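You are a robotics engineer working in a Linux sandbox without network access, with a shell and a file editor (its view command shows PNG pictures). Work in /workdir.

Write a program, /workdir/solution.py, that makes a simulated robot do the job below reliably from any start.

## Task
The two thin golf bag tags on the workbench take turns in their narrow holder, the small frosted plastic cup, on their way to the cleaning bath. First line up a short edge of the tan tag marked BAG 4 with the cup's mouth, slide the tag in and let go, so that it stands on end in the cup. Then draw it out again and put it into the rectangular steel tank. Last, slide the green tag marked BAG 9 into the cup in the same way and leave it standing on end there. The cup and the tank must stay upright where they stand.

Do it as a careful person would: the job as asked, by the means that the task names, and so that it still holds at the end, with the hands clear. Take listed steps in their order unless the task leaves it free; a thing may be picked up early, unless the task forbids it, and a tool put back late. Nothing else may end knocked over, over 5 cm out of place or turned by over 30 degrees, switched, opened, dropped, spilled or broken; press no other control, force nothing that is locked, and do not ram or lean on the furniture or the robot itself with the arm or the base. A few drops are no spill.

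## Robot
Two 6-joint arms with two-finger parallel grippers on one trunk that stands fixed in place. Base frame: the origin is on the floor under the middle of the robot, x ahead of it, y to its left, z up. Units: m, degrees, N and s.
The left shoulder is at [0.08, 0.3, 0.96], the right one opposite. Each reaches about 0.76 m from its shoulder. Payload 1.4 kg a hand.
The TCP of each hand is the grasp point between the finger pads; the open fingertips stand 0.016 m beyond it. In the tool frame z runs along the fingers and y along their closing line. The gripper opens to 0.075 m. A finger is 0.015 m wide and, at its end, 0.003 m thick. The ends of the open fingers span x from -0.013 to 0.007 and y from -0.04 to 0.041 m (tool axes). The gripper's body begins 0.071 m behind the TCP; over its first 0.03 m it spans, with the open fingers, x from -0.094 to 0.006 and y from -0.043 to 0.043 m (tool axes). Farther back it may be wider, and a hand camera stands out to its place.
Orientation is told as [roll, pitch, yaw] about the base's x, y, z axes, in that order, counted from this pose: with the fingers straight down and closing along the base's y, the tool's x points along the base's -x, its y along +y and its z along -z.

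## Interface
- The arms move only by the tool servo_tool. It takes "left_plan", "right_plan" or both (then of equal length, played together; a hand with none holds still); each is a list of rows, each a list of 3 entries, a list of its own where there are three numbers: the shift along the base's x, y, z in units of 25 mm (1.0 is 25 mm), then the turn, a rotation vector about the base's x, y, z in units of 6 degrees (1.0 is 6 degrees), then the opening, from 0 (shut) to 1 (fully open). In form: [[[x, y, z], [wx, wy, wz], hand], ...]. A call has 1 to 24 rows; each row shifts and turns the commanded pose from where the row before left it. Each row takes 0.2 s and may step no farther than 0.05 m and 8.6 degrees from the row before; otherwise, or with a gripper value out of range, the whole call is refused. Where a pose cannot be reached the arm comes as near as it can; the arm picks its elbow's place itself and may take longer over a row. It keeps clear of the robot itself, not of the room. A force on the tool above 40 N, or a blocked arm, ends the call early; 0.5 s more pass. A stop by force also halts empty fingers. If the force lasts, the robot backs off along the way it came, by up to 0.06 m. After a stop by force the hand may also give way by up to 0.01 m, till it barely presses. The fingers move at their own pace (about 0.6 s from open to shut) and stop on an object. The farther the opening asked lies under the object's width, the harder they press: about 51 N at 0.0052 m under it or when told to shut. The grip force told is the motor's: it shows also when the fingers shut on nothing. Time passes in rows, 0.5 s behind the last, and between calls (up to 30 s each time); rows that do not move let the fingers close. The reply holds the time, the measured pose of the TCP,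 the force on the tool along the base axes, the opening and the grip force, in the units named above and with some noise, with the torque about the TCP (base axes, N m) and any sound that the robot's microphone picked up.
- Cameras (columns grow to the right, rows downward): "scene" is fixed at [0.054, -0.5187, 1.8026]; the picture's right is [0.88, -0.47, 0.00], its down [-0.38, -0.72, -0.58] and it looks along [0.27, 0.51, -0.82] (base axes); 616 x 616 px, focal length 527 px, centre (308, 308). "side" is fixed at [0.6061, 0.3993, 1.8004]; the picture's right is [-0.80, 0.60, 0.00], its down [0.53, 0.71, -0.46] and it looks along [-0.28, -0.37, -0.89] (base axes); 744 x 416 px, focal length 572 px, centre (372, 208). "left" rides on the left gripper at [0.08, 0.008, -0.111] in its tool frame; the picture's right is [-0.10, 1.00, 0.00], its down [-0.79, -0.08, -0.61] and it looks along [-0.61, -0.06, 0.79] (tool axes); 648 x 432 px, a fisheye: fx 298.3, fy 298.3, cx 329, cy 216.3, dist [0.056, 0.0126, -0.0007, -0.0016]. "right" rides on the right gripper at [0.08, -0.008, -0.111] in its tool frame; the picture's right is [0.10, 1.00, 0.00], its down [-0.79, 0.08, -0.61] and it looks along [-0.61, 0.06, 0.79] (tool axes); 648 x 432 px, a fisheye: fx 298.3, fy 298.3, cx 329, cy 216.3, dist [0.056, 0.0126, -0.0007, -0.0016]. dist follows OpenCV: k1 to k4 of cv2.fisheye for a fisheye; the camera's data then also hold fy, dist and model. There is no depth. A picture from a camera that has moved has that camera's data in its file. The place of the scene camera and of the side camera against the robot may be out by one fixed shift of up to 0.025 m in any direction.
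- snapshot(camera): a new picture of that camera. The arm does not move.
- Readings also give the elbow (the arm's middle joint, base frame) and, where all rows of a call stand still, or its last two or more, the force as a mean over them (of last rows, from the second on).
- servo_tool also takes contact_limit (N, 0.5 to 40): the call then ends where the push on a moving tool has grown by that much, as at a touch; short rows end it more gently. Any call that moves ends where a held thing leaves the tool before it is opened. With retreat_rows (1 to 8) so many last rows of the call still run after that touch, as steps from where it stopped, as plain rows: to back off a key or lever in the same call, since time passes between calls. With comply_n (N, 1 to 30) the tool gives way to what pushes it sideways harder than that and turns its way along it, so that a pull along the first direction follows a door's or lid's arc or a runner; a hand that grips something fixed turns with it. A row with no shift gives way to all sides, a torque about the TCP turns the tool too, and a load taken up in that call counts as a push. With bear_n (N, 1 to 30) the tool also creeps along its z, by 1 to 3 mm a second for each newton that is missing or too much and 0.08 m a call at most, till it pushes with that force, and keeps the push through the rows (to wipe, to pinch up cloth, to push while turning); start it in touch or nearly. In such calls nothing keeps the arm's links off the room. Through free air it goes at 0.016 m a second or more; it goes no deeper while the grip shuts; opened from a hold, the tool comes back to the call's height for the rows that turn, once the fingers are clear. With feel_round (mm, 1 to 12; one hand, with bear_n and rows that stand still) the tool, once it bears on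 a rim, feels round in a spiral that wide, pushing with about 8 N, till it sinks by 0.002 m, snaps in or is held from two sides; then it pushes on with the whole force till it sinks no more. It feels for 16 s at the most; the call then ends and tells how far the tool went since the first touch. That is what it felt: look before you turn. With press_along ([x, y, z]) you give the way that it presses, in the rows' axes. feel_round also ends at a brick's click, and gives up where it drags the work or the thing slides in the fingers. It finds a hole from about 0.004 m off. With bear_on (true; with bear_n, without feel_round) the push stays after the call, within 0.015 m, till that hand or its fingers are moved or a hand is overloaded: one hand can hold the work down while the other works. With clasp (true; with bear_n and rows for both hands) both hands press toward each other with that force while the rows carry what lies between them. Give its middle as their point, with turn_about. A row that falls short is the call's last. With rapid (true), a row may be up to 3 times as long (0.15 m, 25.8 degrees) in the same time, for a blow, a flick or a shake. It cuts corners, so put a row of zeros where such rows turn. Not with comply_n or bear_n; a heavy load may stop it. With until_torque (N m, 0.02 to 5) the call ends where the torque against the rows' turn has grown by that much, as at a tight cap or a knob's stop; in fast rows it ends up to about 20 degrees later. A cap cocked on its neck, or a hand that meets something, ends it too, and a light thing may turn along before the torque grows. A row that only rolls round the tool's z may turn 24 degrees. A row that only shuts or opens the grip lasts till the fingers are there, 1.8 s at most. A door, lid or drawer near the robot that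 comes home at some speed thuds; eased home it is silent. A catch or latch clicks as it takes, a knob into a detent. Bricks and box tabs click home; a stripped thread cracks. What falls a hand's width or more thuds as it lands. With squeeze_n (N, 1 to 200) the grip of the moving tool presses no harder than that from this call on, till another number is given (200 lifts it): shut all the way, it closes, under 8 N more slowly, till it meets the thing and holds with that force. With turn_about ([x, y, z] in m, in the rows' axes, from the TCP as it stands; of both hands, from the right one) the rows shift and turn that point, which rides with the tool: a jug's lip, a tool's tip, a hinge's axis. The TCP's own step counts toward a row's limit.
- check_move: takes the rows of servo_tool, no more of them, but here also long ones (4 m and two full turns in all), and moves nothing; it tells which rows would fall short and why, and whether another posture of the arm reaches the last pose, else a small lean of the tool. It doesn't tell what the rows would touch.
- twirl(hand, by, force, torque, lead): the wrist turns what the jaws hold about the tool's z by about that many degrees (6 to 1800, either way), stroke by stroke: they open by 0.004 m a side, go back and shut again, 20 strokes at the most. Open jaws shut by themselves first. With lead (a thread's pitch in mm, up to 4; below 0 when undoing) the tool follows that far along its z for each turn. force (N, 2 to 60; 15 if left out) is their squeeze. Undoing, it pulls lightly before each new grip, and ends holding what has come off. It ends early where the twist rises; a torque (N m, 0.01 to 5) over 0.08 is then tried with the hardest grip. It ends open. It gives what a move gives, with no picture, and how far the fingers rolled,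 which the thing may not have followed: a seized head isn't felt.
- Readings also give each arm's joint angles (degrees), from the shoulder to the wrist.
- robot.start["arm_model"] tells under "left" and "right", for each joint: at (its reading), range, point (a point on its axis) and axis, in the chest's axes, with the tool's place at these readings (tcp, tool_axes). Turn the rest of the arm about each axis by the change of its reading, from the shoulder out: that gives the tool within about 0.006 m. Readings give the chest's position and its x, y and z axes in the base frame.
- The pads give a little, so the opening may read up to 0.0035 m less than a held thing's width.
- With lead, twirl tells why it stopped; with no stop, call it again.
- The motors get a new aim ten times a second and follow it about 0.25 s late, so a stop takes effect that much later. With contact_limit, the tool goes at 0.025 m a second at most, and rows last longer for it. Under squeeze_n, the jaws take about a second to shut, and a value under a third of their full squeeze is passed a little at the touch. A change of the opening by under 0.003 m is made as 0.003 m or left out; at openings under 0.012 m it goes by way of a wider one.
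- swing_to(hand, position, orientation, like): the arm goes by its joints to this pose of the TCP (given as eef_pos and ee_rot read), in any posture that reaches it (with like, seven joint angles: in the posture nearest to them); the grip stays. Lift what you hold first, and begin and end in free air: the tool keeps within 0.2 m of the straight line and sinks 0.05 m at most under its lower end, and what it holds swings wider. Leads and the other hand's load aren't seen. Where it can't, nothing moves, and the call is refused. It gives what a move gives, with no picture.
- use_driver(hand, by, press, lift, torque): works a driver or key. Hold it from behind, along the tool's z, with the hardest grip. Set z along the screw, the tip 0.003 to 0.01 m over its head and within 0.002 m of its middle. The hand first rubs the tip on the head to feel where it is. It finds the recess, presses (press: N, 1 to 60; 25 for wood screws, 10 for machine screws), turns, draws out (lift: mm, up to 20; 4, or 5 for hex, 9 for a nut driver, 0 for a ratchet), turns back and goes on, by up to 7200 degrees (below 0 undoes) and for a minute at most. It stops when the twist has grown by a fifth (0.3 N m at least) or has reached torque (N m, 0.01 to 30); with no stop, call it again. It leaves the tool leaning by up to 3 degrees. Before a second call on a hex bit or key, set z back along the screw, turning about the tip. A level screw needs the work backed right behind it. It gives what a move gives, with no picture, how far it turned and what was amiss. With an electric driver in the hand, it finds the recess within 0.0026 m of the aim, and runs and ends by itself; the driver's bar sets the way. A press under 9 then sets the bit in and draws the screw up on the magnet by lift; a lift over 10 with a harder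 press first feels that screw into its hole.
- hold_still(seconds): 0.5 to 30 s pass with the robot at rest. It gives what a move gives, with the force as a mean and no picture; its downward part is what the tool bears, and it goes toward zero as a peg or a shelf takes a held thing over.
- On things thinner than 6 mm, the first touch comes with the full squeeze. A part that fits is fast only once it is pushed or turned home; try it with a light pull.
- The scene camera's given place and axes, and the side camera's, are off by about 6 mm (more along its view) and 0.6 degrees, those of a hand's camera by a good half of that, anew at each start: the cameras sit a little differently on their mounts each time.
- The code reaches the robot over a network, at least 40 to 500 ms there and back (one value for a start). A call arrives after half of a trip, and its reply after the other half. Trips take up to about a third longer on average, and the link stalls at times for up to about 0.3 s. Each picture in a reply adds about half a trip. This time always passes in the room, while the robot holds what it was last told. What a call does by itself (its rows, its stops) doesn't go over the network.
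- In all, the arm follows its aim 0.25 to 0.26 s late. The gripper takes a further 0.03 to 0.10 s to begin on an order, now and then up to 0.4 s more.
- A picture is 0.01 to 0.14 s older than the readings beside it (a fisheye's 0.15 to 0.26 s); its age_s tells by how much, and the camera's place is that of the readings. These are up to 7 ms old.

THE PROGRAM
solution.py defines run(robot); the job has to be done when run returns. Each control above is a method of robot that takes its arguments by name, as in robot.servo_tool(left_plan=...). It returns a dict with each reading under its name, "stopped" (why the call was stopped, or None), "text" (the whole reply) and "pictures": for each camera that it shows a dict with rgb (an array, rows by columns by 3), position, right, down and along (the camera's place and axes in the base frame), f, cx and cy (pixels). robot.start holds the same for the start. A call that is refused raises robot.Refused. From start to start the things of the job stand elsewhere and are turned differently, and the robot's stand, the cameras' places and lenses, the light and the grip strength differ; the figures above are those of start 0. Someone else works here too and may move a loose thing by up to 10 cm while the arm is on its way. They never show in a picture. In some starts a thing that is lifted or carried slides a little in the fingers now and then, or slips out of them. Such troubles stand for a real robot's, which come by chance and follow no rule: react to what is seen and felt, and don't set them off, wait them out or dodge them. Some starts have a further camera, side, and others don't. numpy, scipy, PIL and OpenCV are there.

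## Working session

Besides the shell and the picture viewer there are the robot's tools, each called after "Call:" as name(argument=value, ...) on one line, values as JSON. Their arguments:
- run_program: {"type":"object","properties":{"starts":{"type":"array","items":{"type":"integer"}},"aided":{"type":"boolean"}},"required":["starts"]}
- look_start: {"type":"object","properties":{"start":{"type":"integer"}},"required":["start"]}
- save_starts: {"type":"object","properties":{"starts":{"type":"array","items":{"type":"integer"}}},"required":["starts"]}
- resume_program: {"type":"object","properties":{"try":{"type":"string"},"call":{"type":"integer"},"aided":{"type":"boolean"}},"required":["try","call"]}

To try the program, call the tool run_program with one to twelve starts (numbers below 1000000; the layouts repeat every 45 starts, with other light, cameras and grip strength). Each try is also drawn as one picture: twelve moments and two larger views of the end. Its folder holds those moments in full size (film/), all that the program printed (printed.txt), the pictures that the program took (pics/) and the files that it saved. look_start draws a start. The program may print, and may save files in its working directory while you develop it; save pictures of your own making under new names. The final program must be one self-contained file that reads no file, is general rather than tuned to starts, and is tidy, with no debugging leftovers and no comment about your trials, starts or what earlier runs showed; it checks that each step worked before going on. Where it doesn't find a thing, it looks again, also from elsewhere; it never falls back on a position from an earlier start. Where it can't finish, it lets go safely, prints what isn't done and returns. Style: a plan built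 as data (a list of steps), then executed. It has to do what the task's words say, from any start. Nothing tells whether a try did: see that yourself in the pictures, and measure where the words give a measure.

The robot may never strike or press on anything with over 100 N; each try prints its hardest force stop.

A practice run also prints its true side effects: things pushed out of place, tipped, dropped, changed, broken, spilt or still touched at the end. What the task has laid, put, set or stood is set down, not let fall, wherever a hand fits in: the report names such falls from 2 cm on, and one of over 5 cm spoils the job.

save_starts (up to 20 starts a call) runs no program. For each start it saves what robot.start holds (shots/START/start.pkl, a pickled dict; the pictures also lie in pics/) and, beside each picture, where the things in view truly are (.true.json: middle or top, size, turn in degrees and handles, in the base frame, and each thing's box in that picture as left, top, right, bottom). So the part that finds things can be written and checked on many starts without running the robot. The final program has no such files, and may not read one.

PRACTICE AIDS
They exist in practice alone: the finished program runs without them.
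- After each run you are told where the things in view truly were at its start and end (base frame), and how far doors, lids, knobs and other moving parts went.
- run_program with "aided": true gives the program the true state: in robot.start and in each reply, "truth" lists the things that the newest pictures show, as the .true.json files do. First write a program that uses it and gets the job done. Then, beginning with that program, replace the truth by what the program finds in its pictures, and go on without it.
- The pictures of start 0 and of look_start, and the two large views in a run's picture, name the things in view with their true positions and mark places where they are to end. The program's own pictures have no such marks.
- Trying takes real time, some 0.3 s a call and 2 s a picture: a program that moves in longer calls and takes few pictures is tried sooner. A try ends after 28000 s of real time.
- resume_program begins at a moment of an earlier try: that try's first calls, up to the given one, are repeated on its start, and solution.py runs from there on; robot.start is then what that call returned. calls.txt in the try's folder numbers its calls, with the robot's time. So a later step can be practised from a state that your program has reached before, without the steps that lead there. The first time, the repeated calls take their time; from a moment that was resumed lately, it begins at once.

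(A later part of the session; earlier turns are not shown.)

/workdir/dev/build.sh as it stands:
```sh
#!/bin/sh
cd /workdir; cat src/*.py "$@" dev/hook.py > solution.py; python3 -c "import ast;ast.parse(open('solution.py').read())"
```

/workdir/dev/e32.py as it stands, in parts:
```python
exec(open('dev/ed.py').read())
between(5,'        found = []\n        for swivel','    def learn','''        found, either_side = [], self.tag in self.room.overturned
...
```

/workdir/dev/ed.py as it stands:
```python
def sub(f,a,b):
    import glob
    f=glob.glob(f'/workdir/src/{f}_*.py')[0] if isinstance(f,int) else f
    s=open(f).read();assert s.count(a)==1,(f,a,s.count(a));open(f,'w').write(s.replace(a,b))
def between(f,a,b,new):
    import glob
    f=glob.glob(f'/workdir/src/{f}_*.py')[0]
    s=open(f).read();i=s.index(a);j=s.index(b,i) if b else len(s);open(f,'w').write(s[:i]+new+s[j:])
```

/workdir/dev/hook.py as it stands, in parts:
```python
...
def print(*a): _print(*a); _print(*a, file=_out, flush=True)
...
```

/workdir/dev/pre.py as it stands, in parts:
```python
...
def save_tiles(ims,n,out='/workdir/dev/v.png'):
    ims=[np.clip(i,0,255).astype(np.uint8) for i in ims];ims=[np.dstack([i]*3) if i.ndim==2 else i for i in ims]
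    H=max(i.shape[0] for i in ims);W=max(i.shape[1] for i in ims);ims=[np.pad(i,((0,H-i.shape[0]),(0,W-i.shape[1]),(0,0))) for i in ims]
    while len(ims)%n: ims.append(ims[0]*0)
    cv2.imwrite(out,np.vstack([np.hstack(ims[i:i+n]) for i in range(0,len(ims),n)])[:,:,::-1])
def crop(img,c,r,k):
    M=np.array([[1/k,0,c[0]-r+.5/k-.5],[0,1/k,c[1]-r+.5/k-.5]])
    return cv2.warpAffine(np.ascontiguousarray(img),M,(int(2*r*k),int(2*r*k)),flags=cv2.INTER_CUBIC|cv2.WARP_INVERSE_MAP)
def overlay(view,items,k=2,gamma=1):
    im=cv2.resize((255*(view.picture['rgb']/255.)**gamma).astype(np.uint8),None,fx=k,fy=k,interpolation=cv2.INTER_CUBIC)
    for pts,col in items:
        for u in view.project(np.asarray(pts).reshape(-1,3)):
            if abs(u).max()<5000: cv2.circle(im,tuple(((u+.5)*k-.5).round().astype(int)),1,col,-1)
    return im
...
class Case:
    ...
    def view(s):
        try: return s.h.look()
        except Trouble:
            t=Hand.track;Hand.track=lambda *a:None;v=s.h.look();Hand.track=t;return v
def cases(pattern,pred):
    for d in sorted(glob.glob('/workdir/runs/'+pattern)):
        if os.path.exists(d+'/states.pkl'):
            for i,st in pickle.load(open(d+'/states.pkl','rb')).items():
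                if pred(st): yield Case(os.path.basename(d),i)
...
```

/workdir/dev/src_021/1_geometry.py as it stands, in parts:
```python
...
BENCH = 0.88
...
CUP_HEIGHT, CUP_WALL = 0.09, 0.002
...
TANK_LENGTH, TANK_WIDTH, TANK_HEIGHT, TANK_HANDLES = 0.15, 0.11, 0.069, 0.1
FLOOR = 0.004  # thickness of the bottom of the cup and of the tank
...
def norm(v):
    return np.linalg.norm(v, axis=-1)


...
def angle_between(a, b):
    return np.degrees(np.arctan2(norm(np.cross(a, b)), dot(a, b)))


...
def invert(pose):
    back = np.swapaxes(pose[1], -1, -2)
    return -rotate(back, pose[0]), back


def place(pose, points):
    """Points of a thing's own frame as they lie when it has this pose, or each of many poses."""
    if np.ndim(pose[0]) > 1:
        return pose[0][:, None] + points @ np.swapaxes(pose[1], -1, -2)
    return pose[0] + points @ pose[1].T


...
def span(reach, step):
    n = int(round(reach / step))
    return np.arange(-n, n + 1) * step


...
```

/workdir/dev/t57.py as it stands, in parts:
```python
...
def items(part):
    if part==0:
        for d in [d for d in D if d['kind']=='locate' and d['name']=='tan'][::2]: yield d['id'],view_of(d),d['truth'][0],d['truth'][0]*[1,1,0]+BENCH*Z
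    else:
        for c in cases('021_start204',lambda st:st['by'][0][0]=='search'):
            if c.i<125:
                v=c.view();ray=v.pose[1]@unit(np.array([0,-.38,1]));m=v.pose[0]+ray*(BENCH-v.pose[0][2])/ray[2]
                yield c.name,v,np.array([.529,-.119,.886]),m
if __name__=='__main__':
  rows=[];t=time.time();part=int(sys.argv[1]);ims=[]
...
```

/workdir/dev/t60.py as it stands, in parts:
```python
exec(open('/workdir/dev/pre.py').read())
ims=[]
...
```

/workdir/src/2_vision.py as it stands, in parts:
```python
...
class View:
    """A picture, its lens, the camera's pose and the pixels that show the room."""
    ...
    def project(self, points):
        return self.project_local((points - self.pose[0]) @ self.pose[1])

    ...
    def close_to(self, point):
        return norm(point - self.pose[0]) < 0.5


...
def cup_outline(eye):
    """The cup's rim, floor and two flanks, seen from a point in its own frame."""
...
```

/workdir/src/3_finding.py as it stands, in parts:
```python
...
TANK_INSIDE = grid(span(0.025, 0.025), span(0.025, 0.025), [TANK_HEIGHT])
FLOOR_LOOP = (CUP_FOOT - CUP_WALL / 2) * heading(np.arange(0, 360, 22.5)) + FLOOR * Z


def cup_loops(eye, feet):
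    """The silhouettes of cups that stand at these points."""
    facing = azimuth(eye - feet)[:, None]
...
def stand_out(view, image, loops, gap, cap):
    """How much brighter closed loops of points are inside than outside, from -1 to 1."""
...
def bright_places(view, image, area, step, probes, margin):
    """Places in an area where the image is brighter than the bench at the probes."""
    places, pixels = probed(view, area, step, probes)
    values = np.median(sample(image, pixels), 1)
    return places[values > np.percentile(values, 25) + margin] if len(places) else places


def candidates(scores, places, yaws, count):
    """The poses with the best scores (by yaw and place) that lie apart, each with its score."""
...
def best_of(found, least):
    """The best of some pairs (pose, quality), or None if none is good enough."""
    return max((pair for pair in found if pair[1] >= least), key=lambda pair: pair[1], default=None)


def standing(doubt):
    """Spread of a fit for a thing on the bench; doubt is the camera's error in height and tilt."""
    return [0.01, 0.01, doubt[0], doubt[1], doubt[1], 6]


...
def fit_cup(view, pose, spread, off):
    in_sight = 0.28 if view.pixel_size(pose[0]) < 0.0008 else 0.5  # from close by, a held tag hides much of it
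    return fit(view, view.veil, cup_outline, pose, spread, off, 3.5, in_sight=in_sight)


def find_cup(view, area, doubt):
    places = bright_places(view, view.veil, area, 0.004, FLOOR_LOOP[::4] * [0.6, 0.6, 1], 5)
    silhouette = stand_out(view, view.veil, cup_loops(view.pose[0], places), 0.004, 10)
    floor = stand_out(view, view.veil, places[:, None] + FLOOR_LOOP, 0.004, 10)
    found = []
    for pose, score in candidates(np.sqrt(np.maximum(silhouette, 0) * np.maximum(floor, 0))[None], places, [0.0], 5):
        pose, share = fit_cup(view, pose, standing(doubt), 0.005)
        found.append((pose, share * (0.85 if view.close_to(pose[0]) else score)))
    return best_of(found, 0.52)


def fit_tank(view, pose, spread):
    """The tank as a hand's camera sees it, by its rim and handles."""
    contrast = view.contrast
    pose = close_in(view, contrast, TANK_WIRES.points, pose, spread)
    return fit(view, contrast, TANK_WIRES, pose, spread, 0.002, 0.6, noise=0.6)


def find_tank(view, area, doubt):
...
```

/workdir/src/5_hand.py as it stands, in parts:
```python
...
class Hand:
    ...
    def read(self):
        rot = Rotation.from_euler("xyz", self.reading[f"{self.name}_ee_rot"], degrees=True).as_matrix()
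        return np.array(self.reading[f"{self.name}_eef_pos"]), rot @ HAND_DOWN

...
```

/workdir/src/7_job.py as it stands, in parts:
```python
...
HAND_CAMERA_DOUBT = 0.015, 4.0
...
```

View /workdir/dev/v.png

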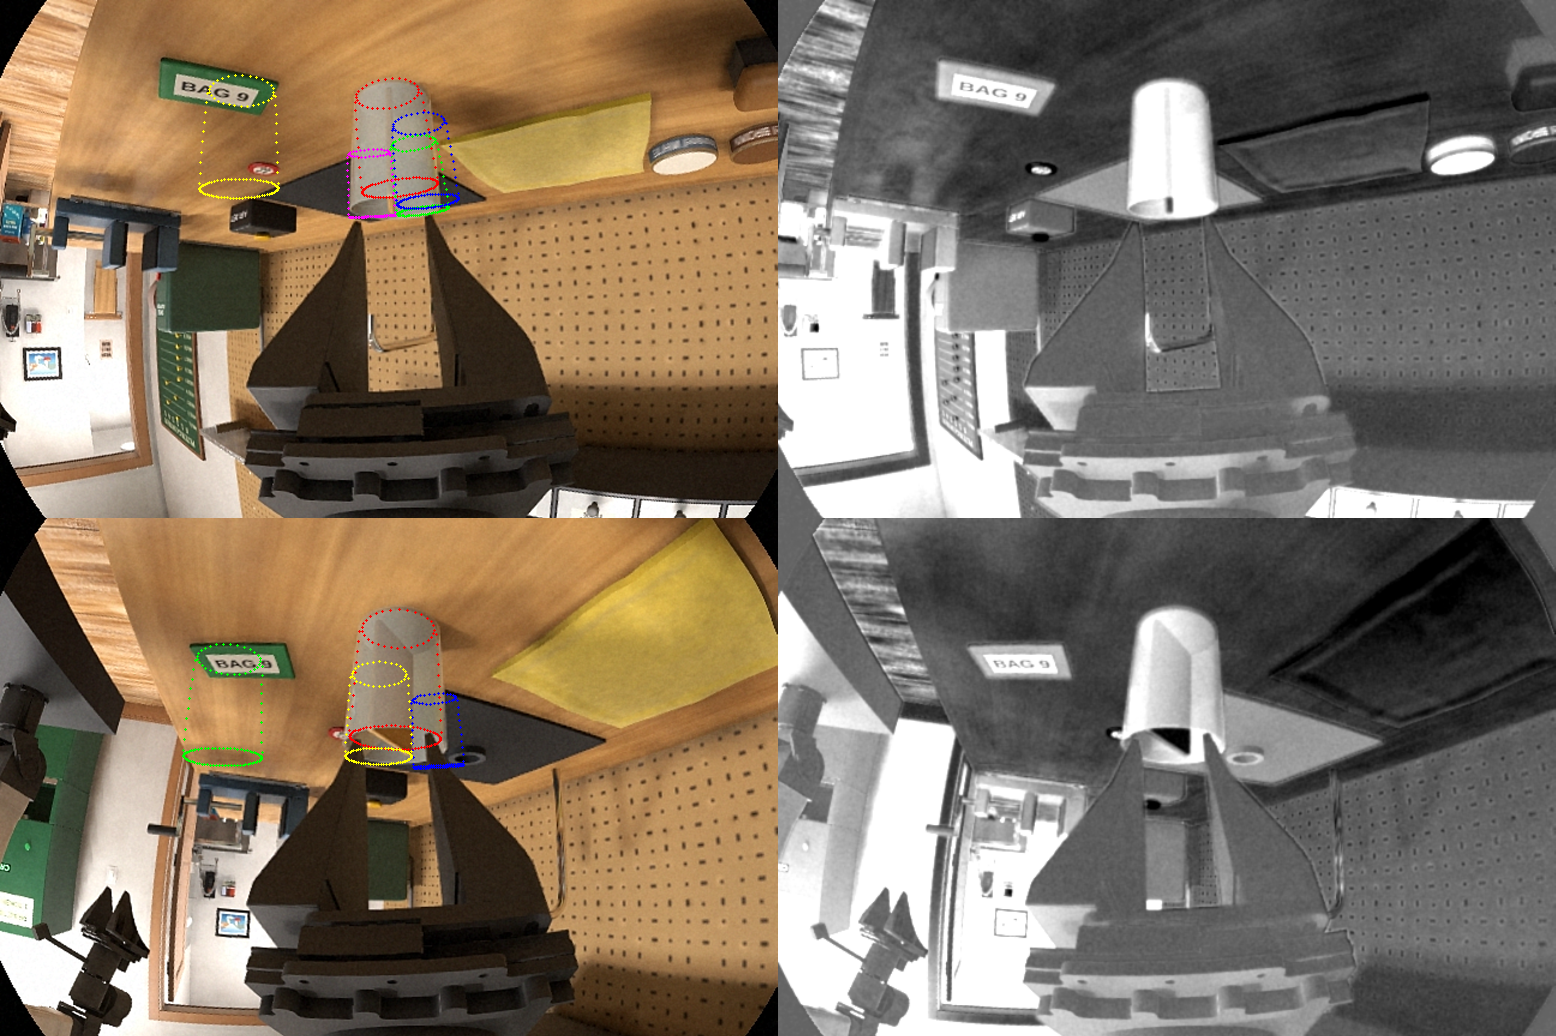

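```bash
cd /workdir && cat > dev/t61.py <<'E'
exec(open('/workdir/dev/pre.py').read())
out=[]
for pat in('016_*','020_*','021_*','022_*','023_*','024_*'):
    for c in cases(pat,lambda st:st['by'][0][0] in('locate','search') and st['by'][0][1] in('cup','tank')):
        v=c.view();n=c.by[0][1]
        if n in c.things: out.append(dict(id=c.name,name=n,picture=v.picture,pose=v.pose,clear=np.packbits(v.clear),prior=c.things[n]))
pickle.dump(out,open('/workdir/dev/locates.pkl','wb'));print(len(out),sum(o['name']=='cup' for o in out))
E
python dev/t61.py; cat > dev/t62.py <<'E'
exec(open('/workdir/dev/pre.py').read())
L=[d for d in pickle.load(open('/workdir/dev/locates.pkl','rb')) if d['name']=='cup']
def view_of(d,spin=None):
    pose=d['pose'] if spin is None else (d['pose'][0],d['pose'][1]@Rotation.from_rotvec(spin,degrees=True).as_matrix())
    v=View(d['picture'],pose);v.clear=np.unpackbits(d['clear']).reshape(v.red.shape);return v
def new(view,area,doubt):
    levels=span(2*doubt[0],doubt[0]) if view.close_to(area[0]) else [0]
    places=np.vstack([bright_places(view, view.veil, (area[0]+h*Z,area[1]), 0.004, FLOOR_LOOP[::4] * [0.6, 0.6, 1], 5) for h in levels])
    silhouette = stand_out(view, view.veil, cup_loops(view.pose[0], places), 0.004, 10)
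    floor = stand_out(view, view.veil, places[:, None] + FLOOR_LOOP, 0.004, 10)
    found=[]
    for pose, score in candidates(np.sqrt(np.maximum(silhouette, 0) * np.maximum(floor, 0))[None], places, [0.0], 5):
        pose, share = fit_cup(view, pose, standing(doubt), 0.005)
        found.append((pose, share, score))
    return found
if __name__=='__main__':
  part=int(sys.argv[1]);rng=np.random.default_rng(part);rows=[];T=[0,0]
  for d in L[part::2]:
    for spin in(None,[rng.choice([-4,4]),rng.normal()*2,rng.normal()*2]):
        v=view_of(d,spin);area=(np.append(d['prior'][0][:2],BENCH),(.14,.14))
        t=time.time();o=find_cup(v,area,HAND_CAMERA_DOUBT);T[0]+=time.time()-t;t=time.time();n=new(v,area,HAND_CAMERA_DOUBT);T[1]+=time.time()-t
        loc=lambda p:place(invert(v.pose),place(p,CUP_HEIGHT*Z))
        rows.append((d['id'],spin is not None,o and (loc(o[0]),o[1]/.85),[(loc(p),s,sc) for p,s,sc in n]))
  pickle.dump(rows,open(f'/workdir/dev/r62_{part}.pkl','wb'));print(np.array(T)/len(rows))
E
export OMP_NUM_THREADS=1; (python dev/t62.py 0 > dev/o0.txt 2>&1 & python dev/t62.py 1 > dev/o1.txt 2>&1; wait); cat dev/o0.txt dev/o1.txt
cat > dev/t63.py <<'E'
import pickle,numpy as np
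R=pickle.load(open('/workdir/dev/r62_0.pkl','rb'))+pickle.load(open('/workdir/dev/r62_1.pkl','rb'))
ref={}
for id,sp,o,n in R:
    for p,s,*_ in ([o] if o else [])+n:
        if s>ref.get(id,(0,0))[1]: ref[id]=(p,s)
for sp in(False,True):
    A=[r for r in R if r[1]==sp];e=lambda id,p:1000*np.linalg.norm(p-ref[id][0])
    print('perturbed',sp,len(A),'old none',sum(not r[2] for r in A),'old wrong',sum(bool(r[2]) and e(r[0],r[2][0])>12 for r in A))
    B=[(r[0],max(r[3],key=lambda x:x[1])) for r in A if r[3]]
    print(' new best share',np.round(np.percentile([b[1] for _,b in B],[0,3,10,50]),2),'wrong',[(i,round(e(i,b[0])),round(b[1],2),round(b[2],2)) for i,b in B if e(i,b[0])>12 or b[1]<.7])
    F=[(round(x[1],2),round(x[2],2)) for r in A for x in r[3] if e(r[0],x[0])>30];print(' false top',sorted(F)[-8:])
    print(' true scores',np.round(np.percentile([b[2] for _,b in B],[0,3,10,50]),2))
E
python dev/t63.py | sed 's/np.float64//g'
```

```text
225 170
[0.201 0.488]
[0.207 0.494]
perturbed False 170 old none 7 old wrong 2
 new best share [0.29 0.57 0.78 0.89] wrong [('020_start28:68', 45, (0.5), (0.58)), ('024_start218:53', 143, (0.32), (0.58)), ('024_start218:61', 22, (0.66), (0.52)), ('016_start103:51', 18, (0.6), (0.82)), ('021_start197:77', 71, (0.57), (0.73)), ('021_start205:49', 15, (0.5), (0.62)), ('024_start218:57', 53, (0.29), (0.53)), ('024_start218:65', 133, (0.3), (0.45)), ('024_start218:86', 0, (0.6), (0.62))]
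 false top [((0.59), (0.66)), ((0.61), (0.63)), ((0.63), (0.6)), ((0.63), (0.69)), ((0.66), (0.67)), ((0.66), (0.8)), ((0.67), (0.82)), ((0.74), (0.67))]
 true scores [0.45 0.62 0.72 0.83]
perturbed True 170 old none 28 old wrong 9
 new best share [0.34 0.6  0.78 0.89] wrong [('024_start218:53', 0, (0.43), (0.7)), ('024_start218:61', 83, (0.59), (0.52)), ('016_start105:45', 0, (0.67), (0.86)), ('024_start218:48', 19, (0.51), (0.75)), ('024_start218:57', 0, (0.34), (0.53)), ('024_start218:65', 0, (0.52), (0.51)), ('024_start218:86', 157, (0.54), (0.69))]
 false top [((0.61), (0.6)), ((0.61), (0.65)), ((0.61), (0.67)), ((0.62), (0.6)), ((0.65), (0.67)), ((0.66), (0.74)), ((0.69), (0.68)), ((0.69), (0.7))]
 true scores [0.51 0.6  0.69 0.83]
```

```bash
cd /workdir && cat > dev/t64.py <<'E'
exec(open('/workdir/dev/t62.py').read().split("if __name__")[0])
ims=[]
for d in L:
    if d['id'] in sys.argv[1:]:
        v=view_of(d);area=(np.append(d['prior'][0][:2],BENCH),(.14,.14));n=new(v,area,HAND_CAMERA_DOUBT);print(d['id'],'eye',v.pose[0],'prior',area[0]);items=[]
        for (p,s,sc),col in zip(n,[(255,0,0),(0,255,0),(0,0,255),(255,255,0),(255,0,255)]):
            p2,s2=fit_cup(v,p,standing(HAND_CAMERA_DOUBT),.008)
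            print('   ',p[0],'%.2f %.2f again %.2f lean %.1f'%(sc,s,s2,angle_between(p[1][:,2],Z)));items.append((place(p,cup_outline(place(invert(p),v.pose[0])).points),col))
        ims.append(crop(overlay(v,items[:3],k=2),2*v.project(area[0]+.045*Z),190,1))
save_tiles(ims,3)
E
python dev/t64.py 020_start28:68 021_start197:77 021_start205:49 016_start103:51 024_start218:86 024_start218:48
```

```text
016_start103:51 eye [ 0.318 -0.051  1.056] prior [ 0.526 -0.061  0.88 ]
    [ 0.511 -0.057  0.889] 0.82 0.60 again 0.89 lean 3.1
    [ 0.564 -0.063  0.83 ] 0.76 0.39 again 0.42 lean 10.9
    [ 0.459 -0.171  0.91 ] 0.72 0.39 again 0.39 lean 1.6
    [ 0.523 -0.058  0.914] 0.60 0.49 again 0.59 lean 3.4
    [ 0.56  -0.067  0.885] 0.60 0.36 again 0.51 lean 2.6
020_start28:68 eye [0.329 0.065 1.064] prior [ 0.52 -0.03  0.88]
    [ 0.497 -0.025  0.904] 0.84 0.44 again 0.45 lean 1.8
    [ 0.529 -0.046  0.868] 0.75 0.39 again 0.90 lean 4.5
    [ 0.527 -0.044  0.901] 0.62 0.43 again 0.43 lean 3.0
    [ 0.633 -0.124  0.856] 0.61 0.44 again 0.39 lean 6.4
    [ 0.551 -0.057  0.871] 0.58 0.50 again 0.62 lean 1.4
021_start197:77 eye [ 0.343 -0.016  1.057] prior [ 0.525 -0.119  0.88 ]
    [ 0.515 -0.115  0.892] 0.85 0.53 again 0.56 lean 4.3
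    [ 0.583 -0.168  0.854] 0.73 0.57 again 0.57 lean 5.0
    [ 0.552 -0.142  0.844] 0.64 0.43 again 0.44 lean 3.5
    [ 0.665 -0.183  0.914] 0.59 0.25 again 0.30 lean 2.1
    [ 0.584 -0.168  0.854] 0.59 0.55 again 0.56 lean 4.8
021_start205:49 eye [0.298 0.106 1.065] prior [0.495 0.027 0.88 ]
    [0.479 0.056 0.894] 0.85 0.41 again 0.48 lean 5.0
    [0.526 0.041 0.846] 0.78 0.39 again 0.37 lean 9.1
    [ 0.473 -0.074  0.879] 0.73 0.35 again 0.39 lean 7.6
    [ 0.499 -0.109  0.846] 0.63 0.23 again 0.25 lean 3.6
    [0.49  0.053 0.889] 0.62 0.50 again 0.49 lean 11.1
024_start218:48 eye [0.306 0.128 1.04 ] prior [ 0.518 -0.022  0.88 ]
    [ 0.512 -0.024  0.904] 0.82 0.82 again 0.83 lean 4.8
    [ 0.535 -0.046  0.881] 0.78 0.43 again 0.41 lean 2.3
    [ 0.511 -0.024  0.904] 0.67 0.70 again 0.82 lean 4.3
    [ 0.547 -0.058  0.876] 0.67 0.42 again 0.43 lean 6.9
    [ 0.661 -0.108  0.878] 0.56 0.36 again 0.29 lean 2.8
024_start218:86 eye [0.274 0.03  1.036] prior [ 0.523 -0.046  0.88 ]
    [ 0.536 -0.054  0.878] 0.76 0.39 again 0.42 lean 5.3
    [ 0.499 -0.04   0.903] 0.71 0.55 again 0.56 lean 0.6
    [ 0.549 -0.056  0.873] 0.68 0.28 again 0.34 lean 5.4
    [ 0.646 -0.106  0.882] 0.62 0.60 again 0.61 lean 8.5
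    [ 0.412 -0.106  0.917] 0.57 0.36 again 0.35 lean 0.5
```

View /workdir/dev/v.png

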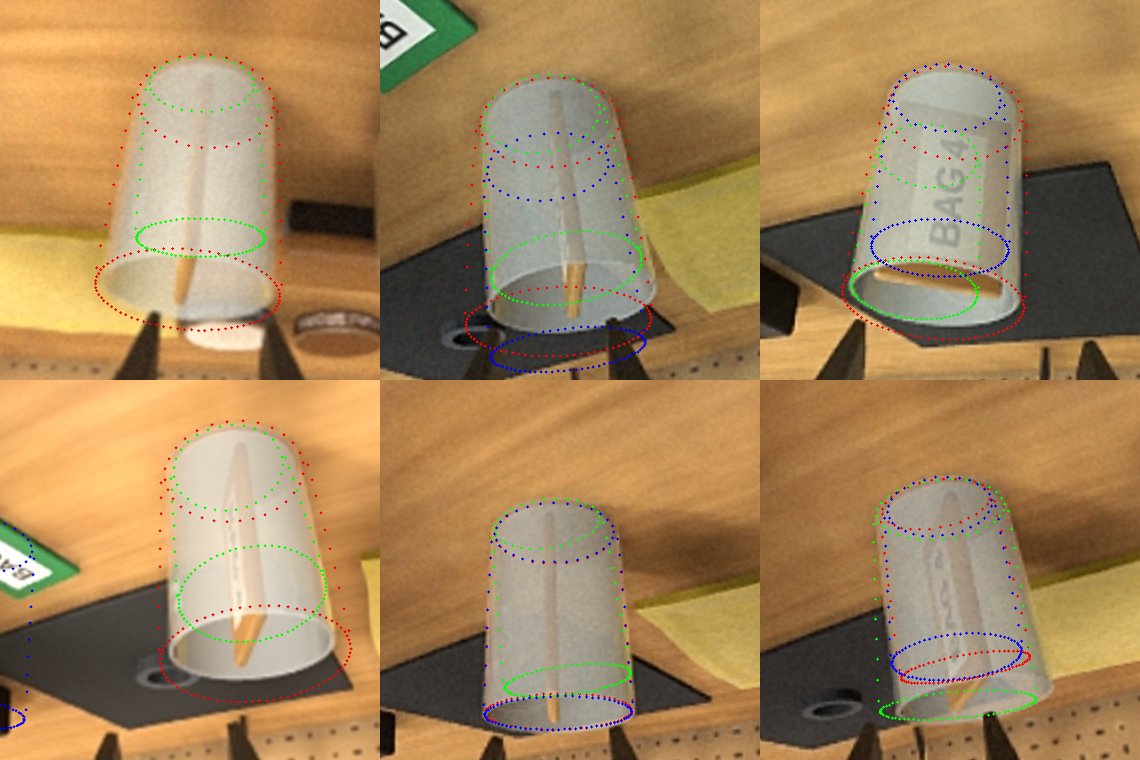

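```bash
cd /workdir && cat > dev/t65.py <<'E'
exec(open('/workdir/dev/t62.py').read().split("def new")[0])
def new(view,area,doubt,levels,offs,count):
    places=np.vstack([bright_places(view, view.veil, (area[0]+h*Z,area[1]), 0.004, FLOOR_LOOP[::4] * [0.6, 0.6, 1], 5) for h in levels])
    silhouette = stand_out(view, view.veil, cup_loops(view.pose[0], places), 0.004, 10)
    floor = stand_out(view, view.veil, places[:, None] + FLOOR_LOOP, 0.004, 10)
    found=[]
    for pose, score in candidates(np.sqrt(np.maximum(silhouette, 0) * np.maximum(floor, 0))[None], places, [0.0], count):
        for off in offs: pose, share = fit_cup(view, pose, standing(doubt), off)
        found.append((pose, share, score))
    return found
V={'A':([-.02,0,.02],(.02,),5),'B':([-.02,0,.02],(.02,.008),5),'C':([0],(.035,.012),4)}
part=int(sys.argv[1]);rng=np.random.default_rng(part);rows={k:[] for k in V};T=dict.fromkeys(V,0)
for j,d in enumerate(L[part::2]):
    if d['id'] in('024_start218:53','024_start218:57','024_start218:61','024_start218:65'): continue
    if not(j%2==0 or d['id'][:12] in('024_start218','020_start28:','021_start197','021_start205')): continue
    for spin in(None,[rng.choice([-4,4]),rng.normal()*2,rng.normal()*2]):
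        v=view_of(d,spin);area=(np.append(d['prior'][0][:2],BENCH),(.14,.14));loc=lambda p:place(invert(v.pose),place(p,CUP_HEIGHT*Z))
        for k,a in V.items():
            t=time.time();n=new(v,area,HAND_CAMERA_DOUBT,*a);T[k]+=time.time()-t
            rows[k].append((d['id'],spin is not None,None,[(loc(p),s,sc) for p,s,sc in n]))
pickle.dump(rows,open(f'/workdir/dev/r65_{part}.pkl','wb'));print({k:T[k]/len(rows[k]) for k in V})
E
cat > dev/t66.py <<'E'
import pickle,numpy as np
a,b=(pickle.load(open(f'/workdir/dev/r65_{k}.pkl','rb')) for k in(0,1));V={k:a[k]+b[k] for k in a}
ref={}
for R in V.values():
  for id,sp,o,n in R:
    for p,s,*_ in n:
        if s>ref.get(id,(0,0))[1]: ref[id]=(p,s)
e=lambda id,p:1000*np.linalg.norm(p-ref[id][0])
for k,R in V.items():
    B=[(r[0]+'*'*r[1],e(r[0],b[0]),b[1],b[2]) for r in R if r[3] for b in [max(r[3],key=lambda x:x[1])]]
    print(k,len(B),'share',np.round(np.percentile([b[2] for b in B],[0,3,10,50]),2),'wrong',[(i,round(x),round(s,2)) for i,x,s,sc in B if x>10 or s<.72])
    print('  false top',sorted((round(x[1],2),round(x[2],2)) for r in R for x in r[3] if e(r[0],x[0])>25)[-6:])
E
export OMP_NUM_THREADS=1; (python dev/t65.py 0 > dev/o0.txt 2>&1 & python dev/t65.py 1 > dev/o1.txt 2>&1; wait); cat dev/o0.txt dev/o1.txt; python dev/t66.py | sed 's/np.float64//g;s/(\([0-9.]*\))/\1/g'
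```

```text
Still running in the background as job /tmp/bash_jobs.1000/fd2f8beb637a (pid 8238).
```

```bash
cat /tmp/bash_jobs.1000/fd2f8beb637a/stdout /tmp/bash_jobs.1000/fd2f8beb637a/stderr
```

```text
{'A': 2.230236833294233, 'B': 2.4531702076395354, 'C': 7.377620987594128}
{'A': 2.234030383698484, 'B': 2.4918468201414066, 'C': 7.308826020423402}
A 190 share [0.47 0.67 0.79 0.9 ] wrong [('016_start104:73*', 11, 0.62), ('020_start154:71*', 24, 0.64), ('024_start218:82*', 150, 0.79), ('016_start105:45', 0, 0.7), ('016_start105:45*', 0, 0.69), ('024_start218:48', 2, 0.68), ('024_start218:78*', 17, 0.59), ('024_start218:86', 2, 0.59), ('024_start218:86*', 22, 0.47), ('024_start218:177*', 7, 0.67)]
  false top [(0.68, 0.58), (0.74, 0.78), (0.75, 0.67), (0.77, 0.78), (0.78, 0.67), (0.79, 0.52)]
B 190 share [0.54 0.7  0.8  0.9 ] wrong [('020_start154:71*', 24, 0.64), ('024_start218:82*', 150, 0.76), ('016_start105:45', 0, 0.69), ('016_start105:45*', 0, 0.69), ('016_start116:63*', 3, 0.71), ('016_start121:45', 1, 0.7), ('016_start121:45*', 1, 0.7), ('024_start218:78*', 9, 0.59), ('024_start218:86*', 19, 0.54), ('024_start218:177*', 7, 0.69)]
  false top [(0.75, 0.55), (0.76, 0.52), (0.76, 0.67), (0.76, 0.78), (0.78, 0.58), (0.8, 0.74)]
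C 190 share [0.53 0.69 0.8  0.89] wrong [('020_start154:71*', 24, 0.64), ('024_start218:82*', 162, 0.75), ('024_start218:90*', 183, 0.61), ('016_start105:45', 0, 0.69), ('016_start105:45*', 0, 0.69), ('016_start116:63*', 3, 0.71), ('016_start121:45', 1, 0.7), ('016_start121:45*', 1, 0.7), ('024_start218:86', 7, 0.53), ('024_start218:86*', 200, 0.63)]
  false top [(0.7, 0.55), (0.7, 0.61), (0.75, 0.46), (0.76, 0.55), (0.76, 0.58), (0.78, 0.53)]
```

```bash
cd /workdir && cat > dev/e33.py <<'E'
exec(open('dev/ed.py').read())
between(3,'def find_cup','def fit_tank','''def find_cup(view, area, doubt):
    """From close by, an error in the camera's tilt makes the bench seem higher or lower: so levels are tried."""
    close = view.close_to(area[0])
    levels, offs = ((-0.02, 0, 0.02), (0.02, 0.008)) if close else ((0,), (0.005,))
    places = np.vstack([bright_places(view, view.veil, (area[0] + level * Z, area[1]), 0.004, FLOOR_INSIDE, 5)
                        for level in levels])
    silhouette = stand_out(view, view.veil, cup_loops(view.pose[0], places), 0.004, 10)
    floor = stand_out(view, view.veil, places[:, None] + FLOOR_LOOP, 0.004, 10)
    found = []
    for pose, score in candidates(np.sqrt(np.maximum(silhouette, 0) * np.maximum(floor, 0))[None], places, [0.0], 5):
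        for off in offs:
            pose, share = fit_cup(view, pose, standing(doubt), off)
        found.append((pose, share * (np.sqrt(score) if close else score)))
    return best_of(found, 0.52)


''')
sub(3,'''+ FLOOR * Z


def cup_loops''','''+ FLOOR * Z
FLOOR_INSIDE = FLOOR_LOOP[::4] * [0.6, 0.6, 1]


def cup_loops''')
E
python dev/e33.py; cat > dev/t67.py <<'E'
exec(open('/workdir/dev/t62.py').read().split("def new")[0].replace("d['name']=='cup'","d['name']=='tank'"))
part=int(sys.argv[1]);rng=np.random.default_rng(part)
for d in L[part::2]:
    res=[]
    for spin in(None,[4,rng.normal()*2,rng.normal()*2],[-4,rng.normal()*2,rng.normal()*2]):
        v=view_of(d,spin);f=find_tank(v,(np.append(d['prior'][0][:2],BENCH),(.14,.14)),HAND_CAMERA_DOUBT)
        res.append(f and (place(invert(v.pose),place(f[0],TANK_HEIGHT*Z)),f[1]))
    ref=max([r for r in res if r],key=lambda r:r[1],default=None)
    o=[r and (round(1000*norm(r[0]-ref[0])),round(float(r[1]),2)) for r in res]
    if not all(x and x[0]<6 for x in o): print(d['id'],o,'view angle %.0f'%angle_between(d['pose'][0]-d['prior'][0]-.05*Z,Z))
print(len(L[part::2]))
E
export OMP_NUM_THREADS=1; (python dev/t67.py 0 > dev/o0.txt 2>&1 & python dev/t67.py 1 > dev/o1.txt 2>&1; wait); cat dev/o0.txt dev/o1.txt; grep -n "" runs/024_start218/trace.txt | sed -n 135,200p | cut -c1-130| grep -v "route gaps\|choose\|survey"
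```

```text
016_start104:95 [(0, 0.84), (0, 0.84), None] view angle 47
016_start125:108 [(0, 0.8), (0, 0.8), None] view angle 47
28
021_start197:114 [(4, 0.85), (0, 0.88), None] view angle 55
27
135:[87]   travel l [ 508.1   76.1 1025.7] az -87 tilt 50 slack 10 miss [-1.5  1.8  2.9]
137:[90]   find cup 0.68
138:[90]   learn cup [517.7 -20.7 883. ] yaw 1 lean [-0.3 -2.7] off [-0.   0.6  0.1 -1.6  0.   7.9]
139:[90]   in cup tan (0.31, 'top', array([ 0.7, -2.4, 88. ]), 'facing', 52)
142:[91]   travel l [ 513.3  -18.1 1023.2] az -40 tilt 50 slack 31 miss [-2.3  0.9  9.7]
143:[92]    fit_cup 0.88
144:[92]   learn cup [506.5 -34.4 894.6] yaw -0 lean [-4.5 -2.5] off [ 0.   0.6 -0.  -1.2 -0.1  6.5]
145:[92]   in cup tan (0.39, 'top', array([-0.8, -1.2, 88. ]), 'facing', 56)
146:[94]   move l [ 502.1  -31.8 1020.8] miss [-0.5  0.7 -0.9] [ 0.1 -0.   0.2] F [-2.4, 1.5, -2.9]
147:[95]    fit_cup 0.84
148:[95]   learn cup [491.1 -26.3 881.2] yaw -4 lean [-4.  -2.9] off [-0.   0.4  1.   1.9 -1.7  2.6]
149:[95]   in cup tan (0.43, 'top', array([-0.9, -1.2, 88. ]), 'facing', 52)
150:[97]   move l [ 486.6  -23.7 1007.4] miss [-0.4 -0.4 -0.5] [-0.1  0.1  0.1] F [3.1, -2.4, 1.6]
151:[98]    fit_cup 0.85
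152:[98]   learn cup [489.3 -25.1 881.3] yaw -4 lean [-0.3 -0.9] off [-0.   0.3  1.1  2.2 -1.8  2.7]
153:[98]   in cup tan (0.42, 'top', array([-2.5,  0. , 88. ]), 'facing', 52)
154:[99]   move l [484.8 -22.6 992.5] miss [ 0.2 -0.2  0.8] [-0.2  0.   0.1] F [3.7, -2.4, 1.9]
155:[100]   move l [484.8 -22.6 981.5] miss [ 0.5 -0.5  1.1] [-0.2 -0.6  0.2] F [0.4, 0.8, 1.6]
156:[101]   lower l True miss [ 0.5 -0.5 -1. ]
157:[102]   opening 0.016 0.0161
158:[103]   move l [489.9 -25.7 966.5] miss [ 0.7 -0.9 -0.3] [-0.1 -0.3 -0.1] F [-4.8, 4.1, -1.5]
159:[104]   opening 0 0.0038
160:[105]   move l [ 489.9  -25.7 1006.5] miss [-0.5 -0.2 -0.9] [ 0.1  0.1 -0. ] F [-0.7, 1.0, -2.8]
161:[106]   move l [ 489.9  -25.7 1071.5] miss [ 1.  -0.7 -0.4] [0.1 0.  0.1] F [-6.9, 5.4, -4.2]
162:put the tan tag into the tank
164:[107]   travel r [ 200. -520. 1130.] az -55 tilt 30 slack 4 miss [-0.3 -1.3  0.3]
168:[110]   travel l [ 420.   267.3 1066.7] az -45 tilt 50 slack 41 miss [ 0.4  1.  -1.3]
169:[111]   move l [ 420.   267.3 1046.7] miss [-2.   0.5  0.6] [0.2 0.1 0.2] F [5.3, 1.5, 4.1]
170:[112]   grip [33.9  0.  22.8] [ 78.5 -15.5  44.7] w 0.0038
171:[112]    fit_tank 0.95
172:[112]   learn tank [408.6 262.3 879.6] yaw 42 lean [ 0.6 -1.6] off [-0.   0.3  1.   2.5 -1.7  3. ]
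174:[113]   move l [ 425.4  258.6 1016.3] miss [-1.1  0.4 -2.4] [0.1 0.5 0. ] F [-0.4, 1.6, 2.7]
175:[115]   move l [395.1 229.5 996.3] miss [-0.7 -0.6 -2. ] [0.1 0.2 0.1] F [3.2, 1.3, 1.6]
176:[116]   move l [395.1 229.5 964.3] miss [ 1.6 -0.3  2.1] [-0.1 -0.3 -0.2] F [0.1, 0.7, 2.7]
177:[117]   opening 0.014 0.014
178:[118]   move l [395.2 252.3 963.3] miss [ 0.7 -1.5 -0.5] [ 0.2 -0.1 -0.2] F [-3.5, -1.0, -1.0]
179:[119]   move l [403.9 260.7 957.9] miss [ 1.6 -2.1  0.6] [ 0.2 -0.1 -0.2] F [-1.4, -1.1, -1.2]
180:[120]   move l [411.  267.5 948.2] miss [ 0.  -1.6 -1.9] [ 0.1 -0.1 -0.2] F [-0.3, -0.7, 1.9]
181:[121]   move l [420.7 276.8 934.7] miss [ 2.4 -0.7  0.1] [ 0.3 -0.1 -0. ] F [-1.7, -1.0, -0.5]
183:[123]   travel r [ 200. -520. 1130.] az -55 tilt 30 slack 4 miss [-0.4 -1.1  0.3]
186:[124]   travel l [ 373.4  277.8 1054. ] az -36 tilt 20 slack 14 miss [-1.6 -0.5  1.7]
188:[127]   find tank 0.85
189:[127]   learn tank [408.5 259.9 878.7] yaw 43 lean [ 1.8 -0.2] off [-0.   0.3  0.9  2.6 -1.8  3. ]
190:[127]   in tank 0.61
191:pick up the green tag
194:[128]   travel r [ 200. -520. 1130.] az -55 tilt 30 slack 4 miss [-0.5 -1.1  0.3]
197:[129]   travel l [ 315.   -34.5 1039.4] az -52 tilt 30 slack 32 miss [-0.4  1.5  1.1]
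199:[132]   find green 1.0
200:[132]   learn green [ 377.6 -101.   885.2] yaw 16 lean [-3.2  0.5] off [-0.   0.3  1.   2.7 -1.7  2.9]
```

```bash
cd /workdir && sh dev/build.sh
```

```text
(no output)
```

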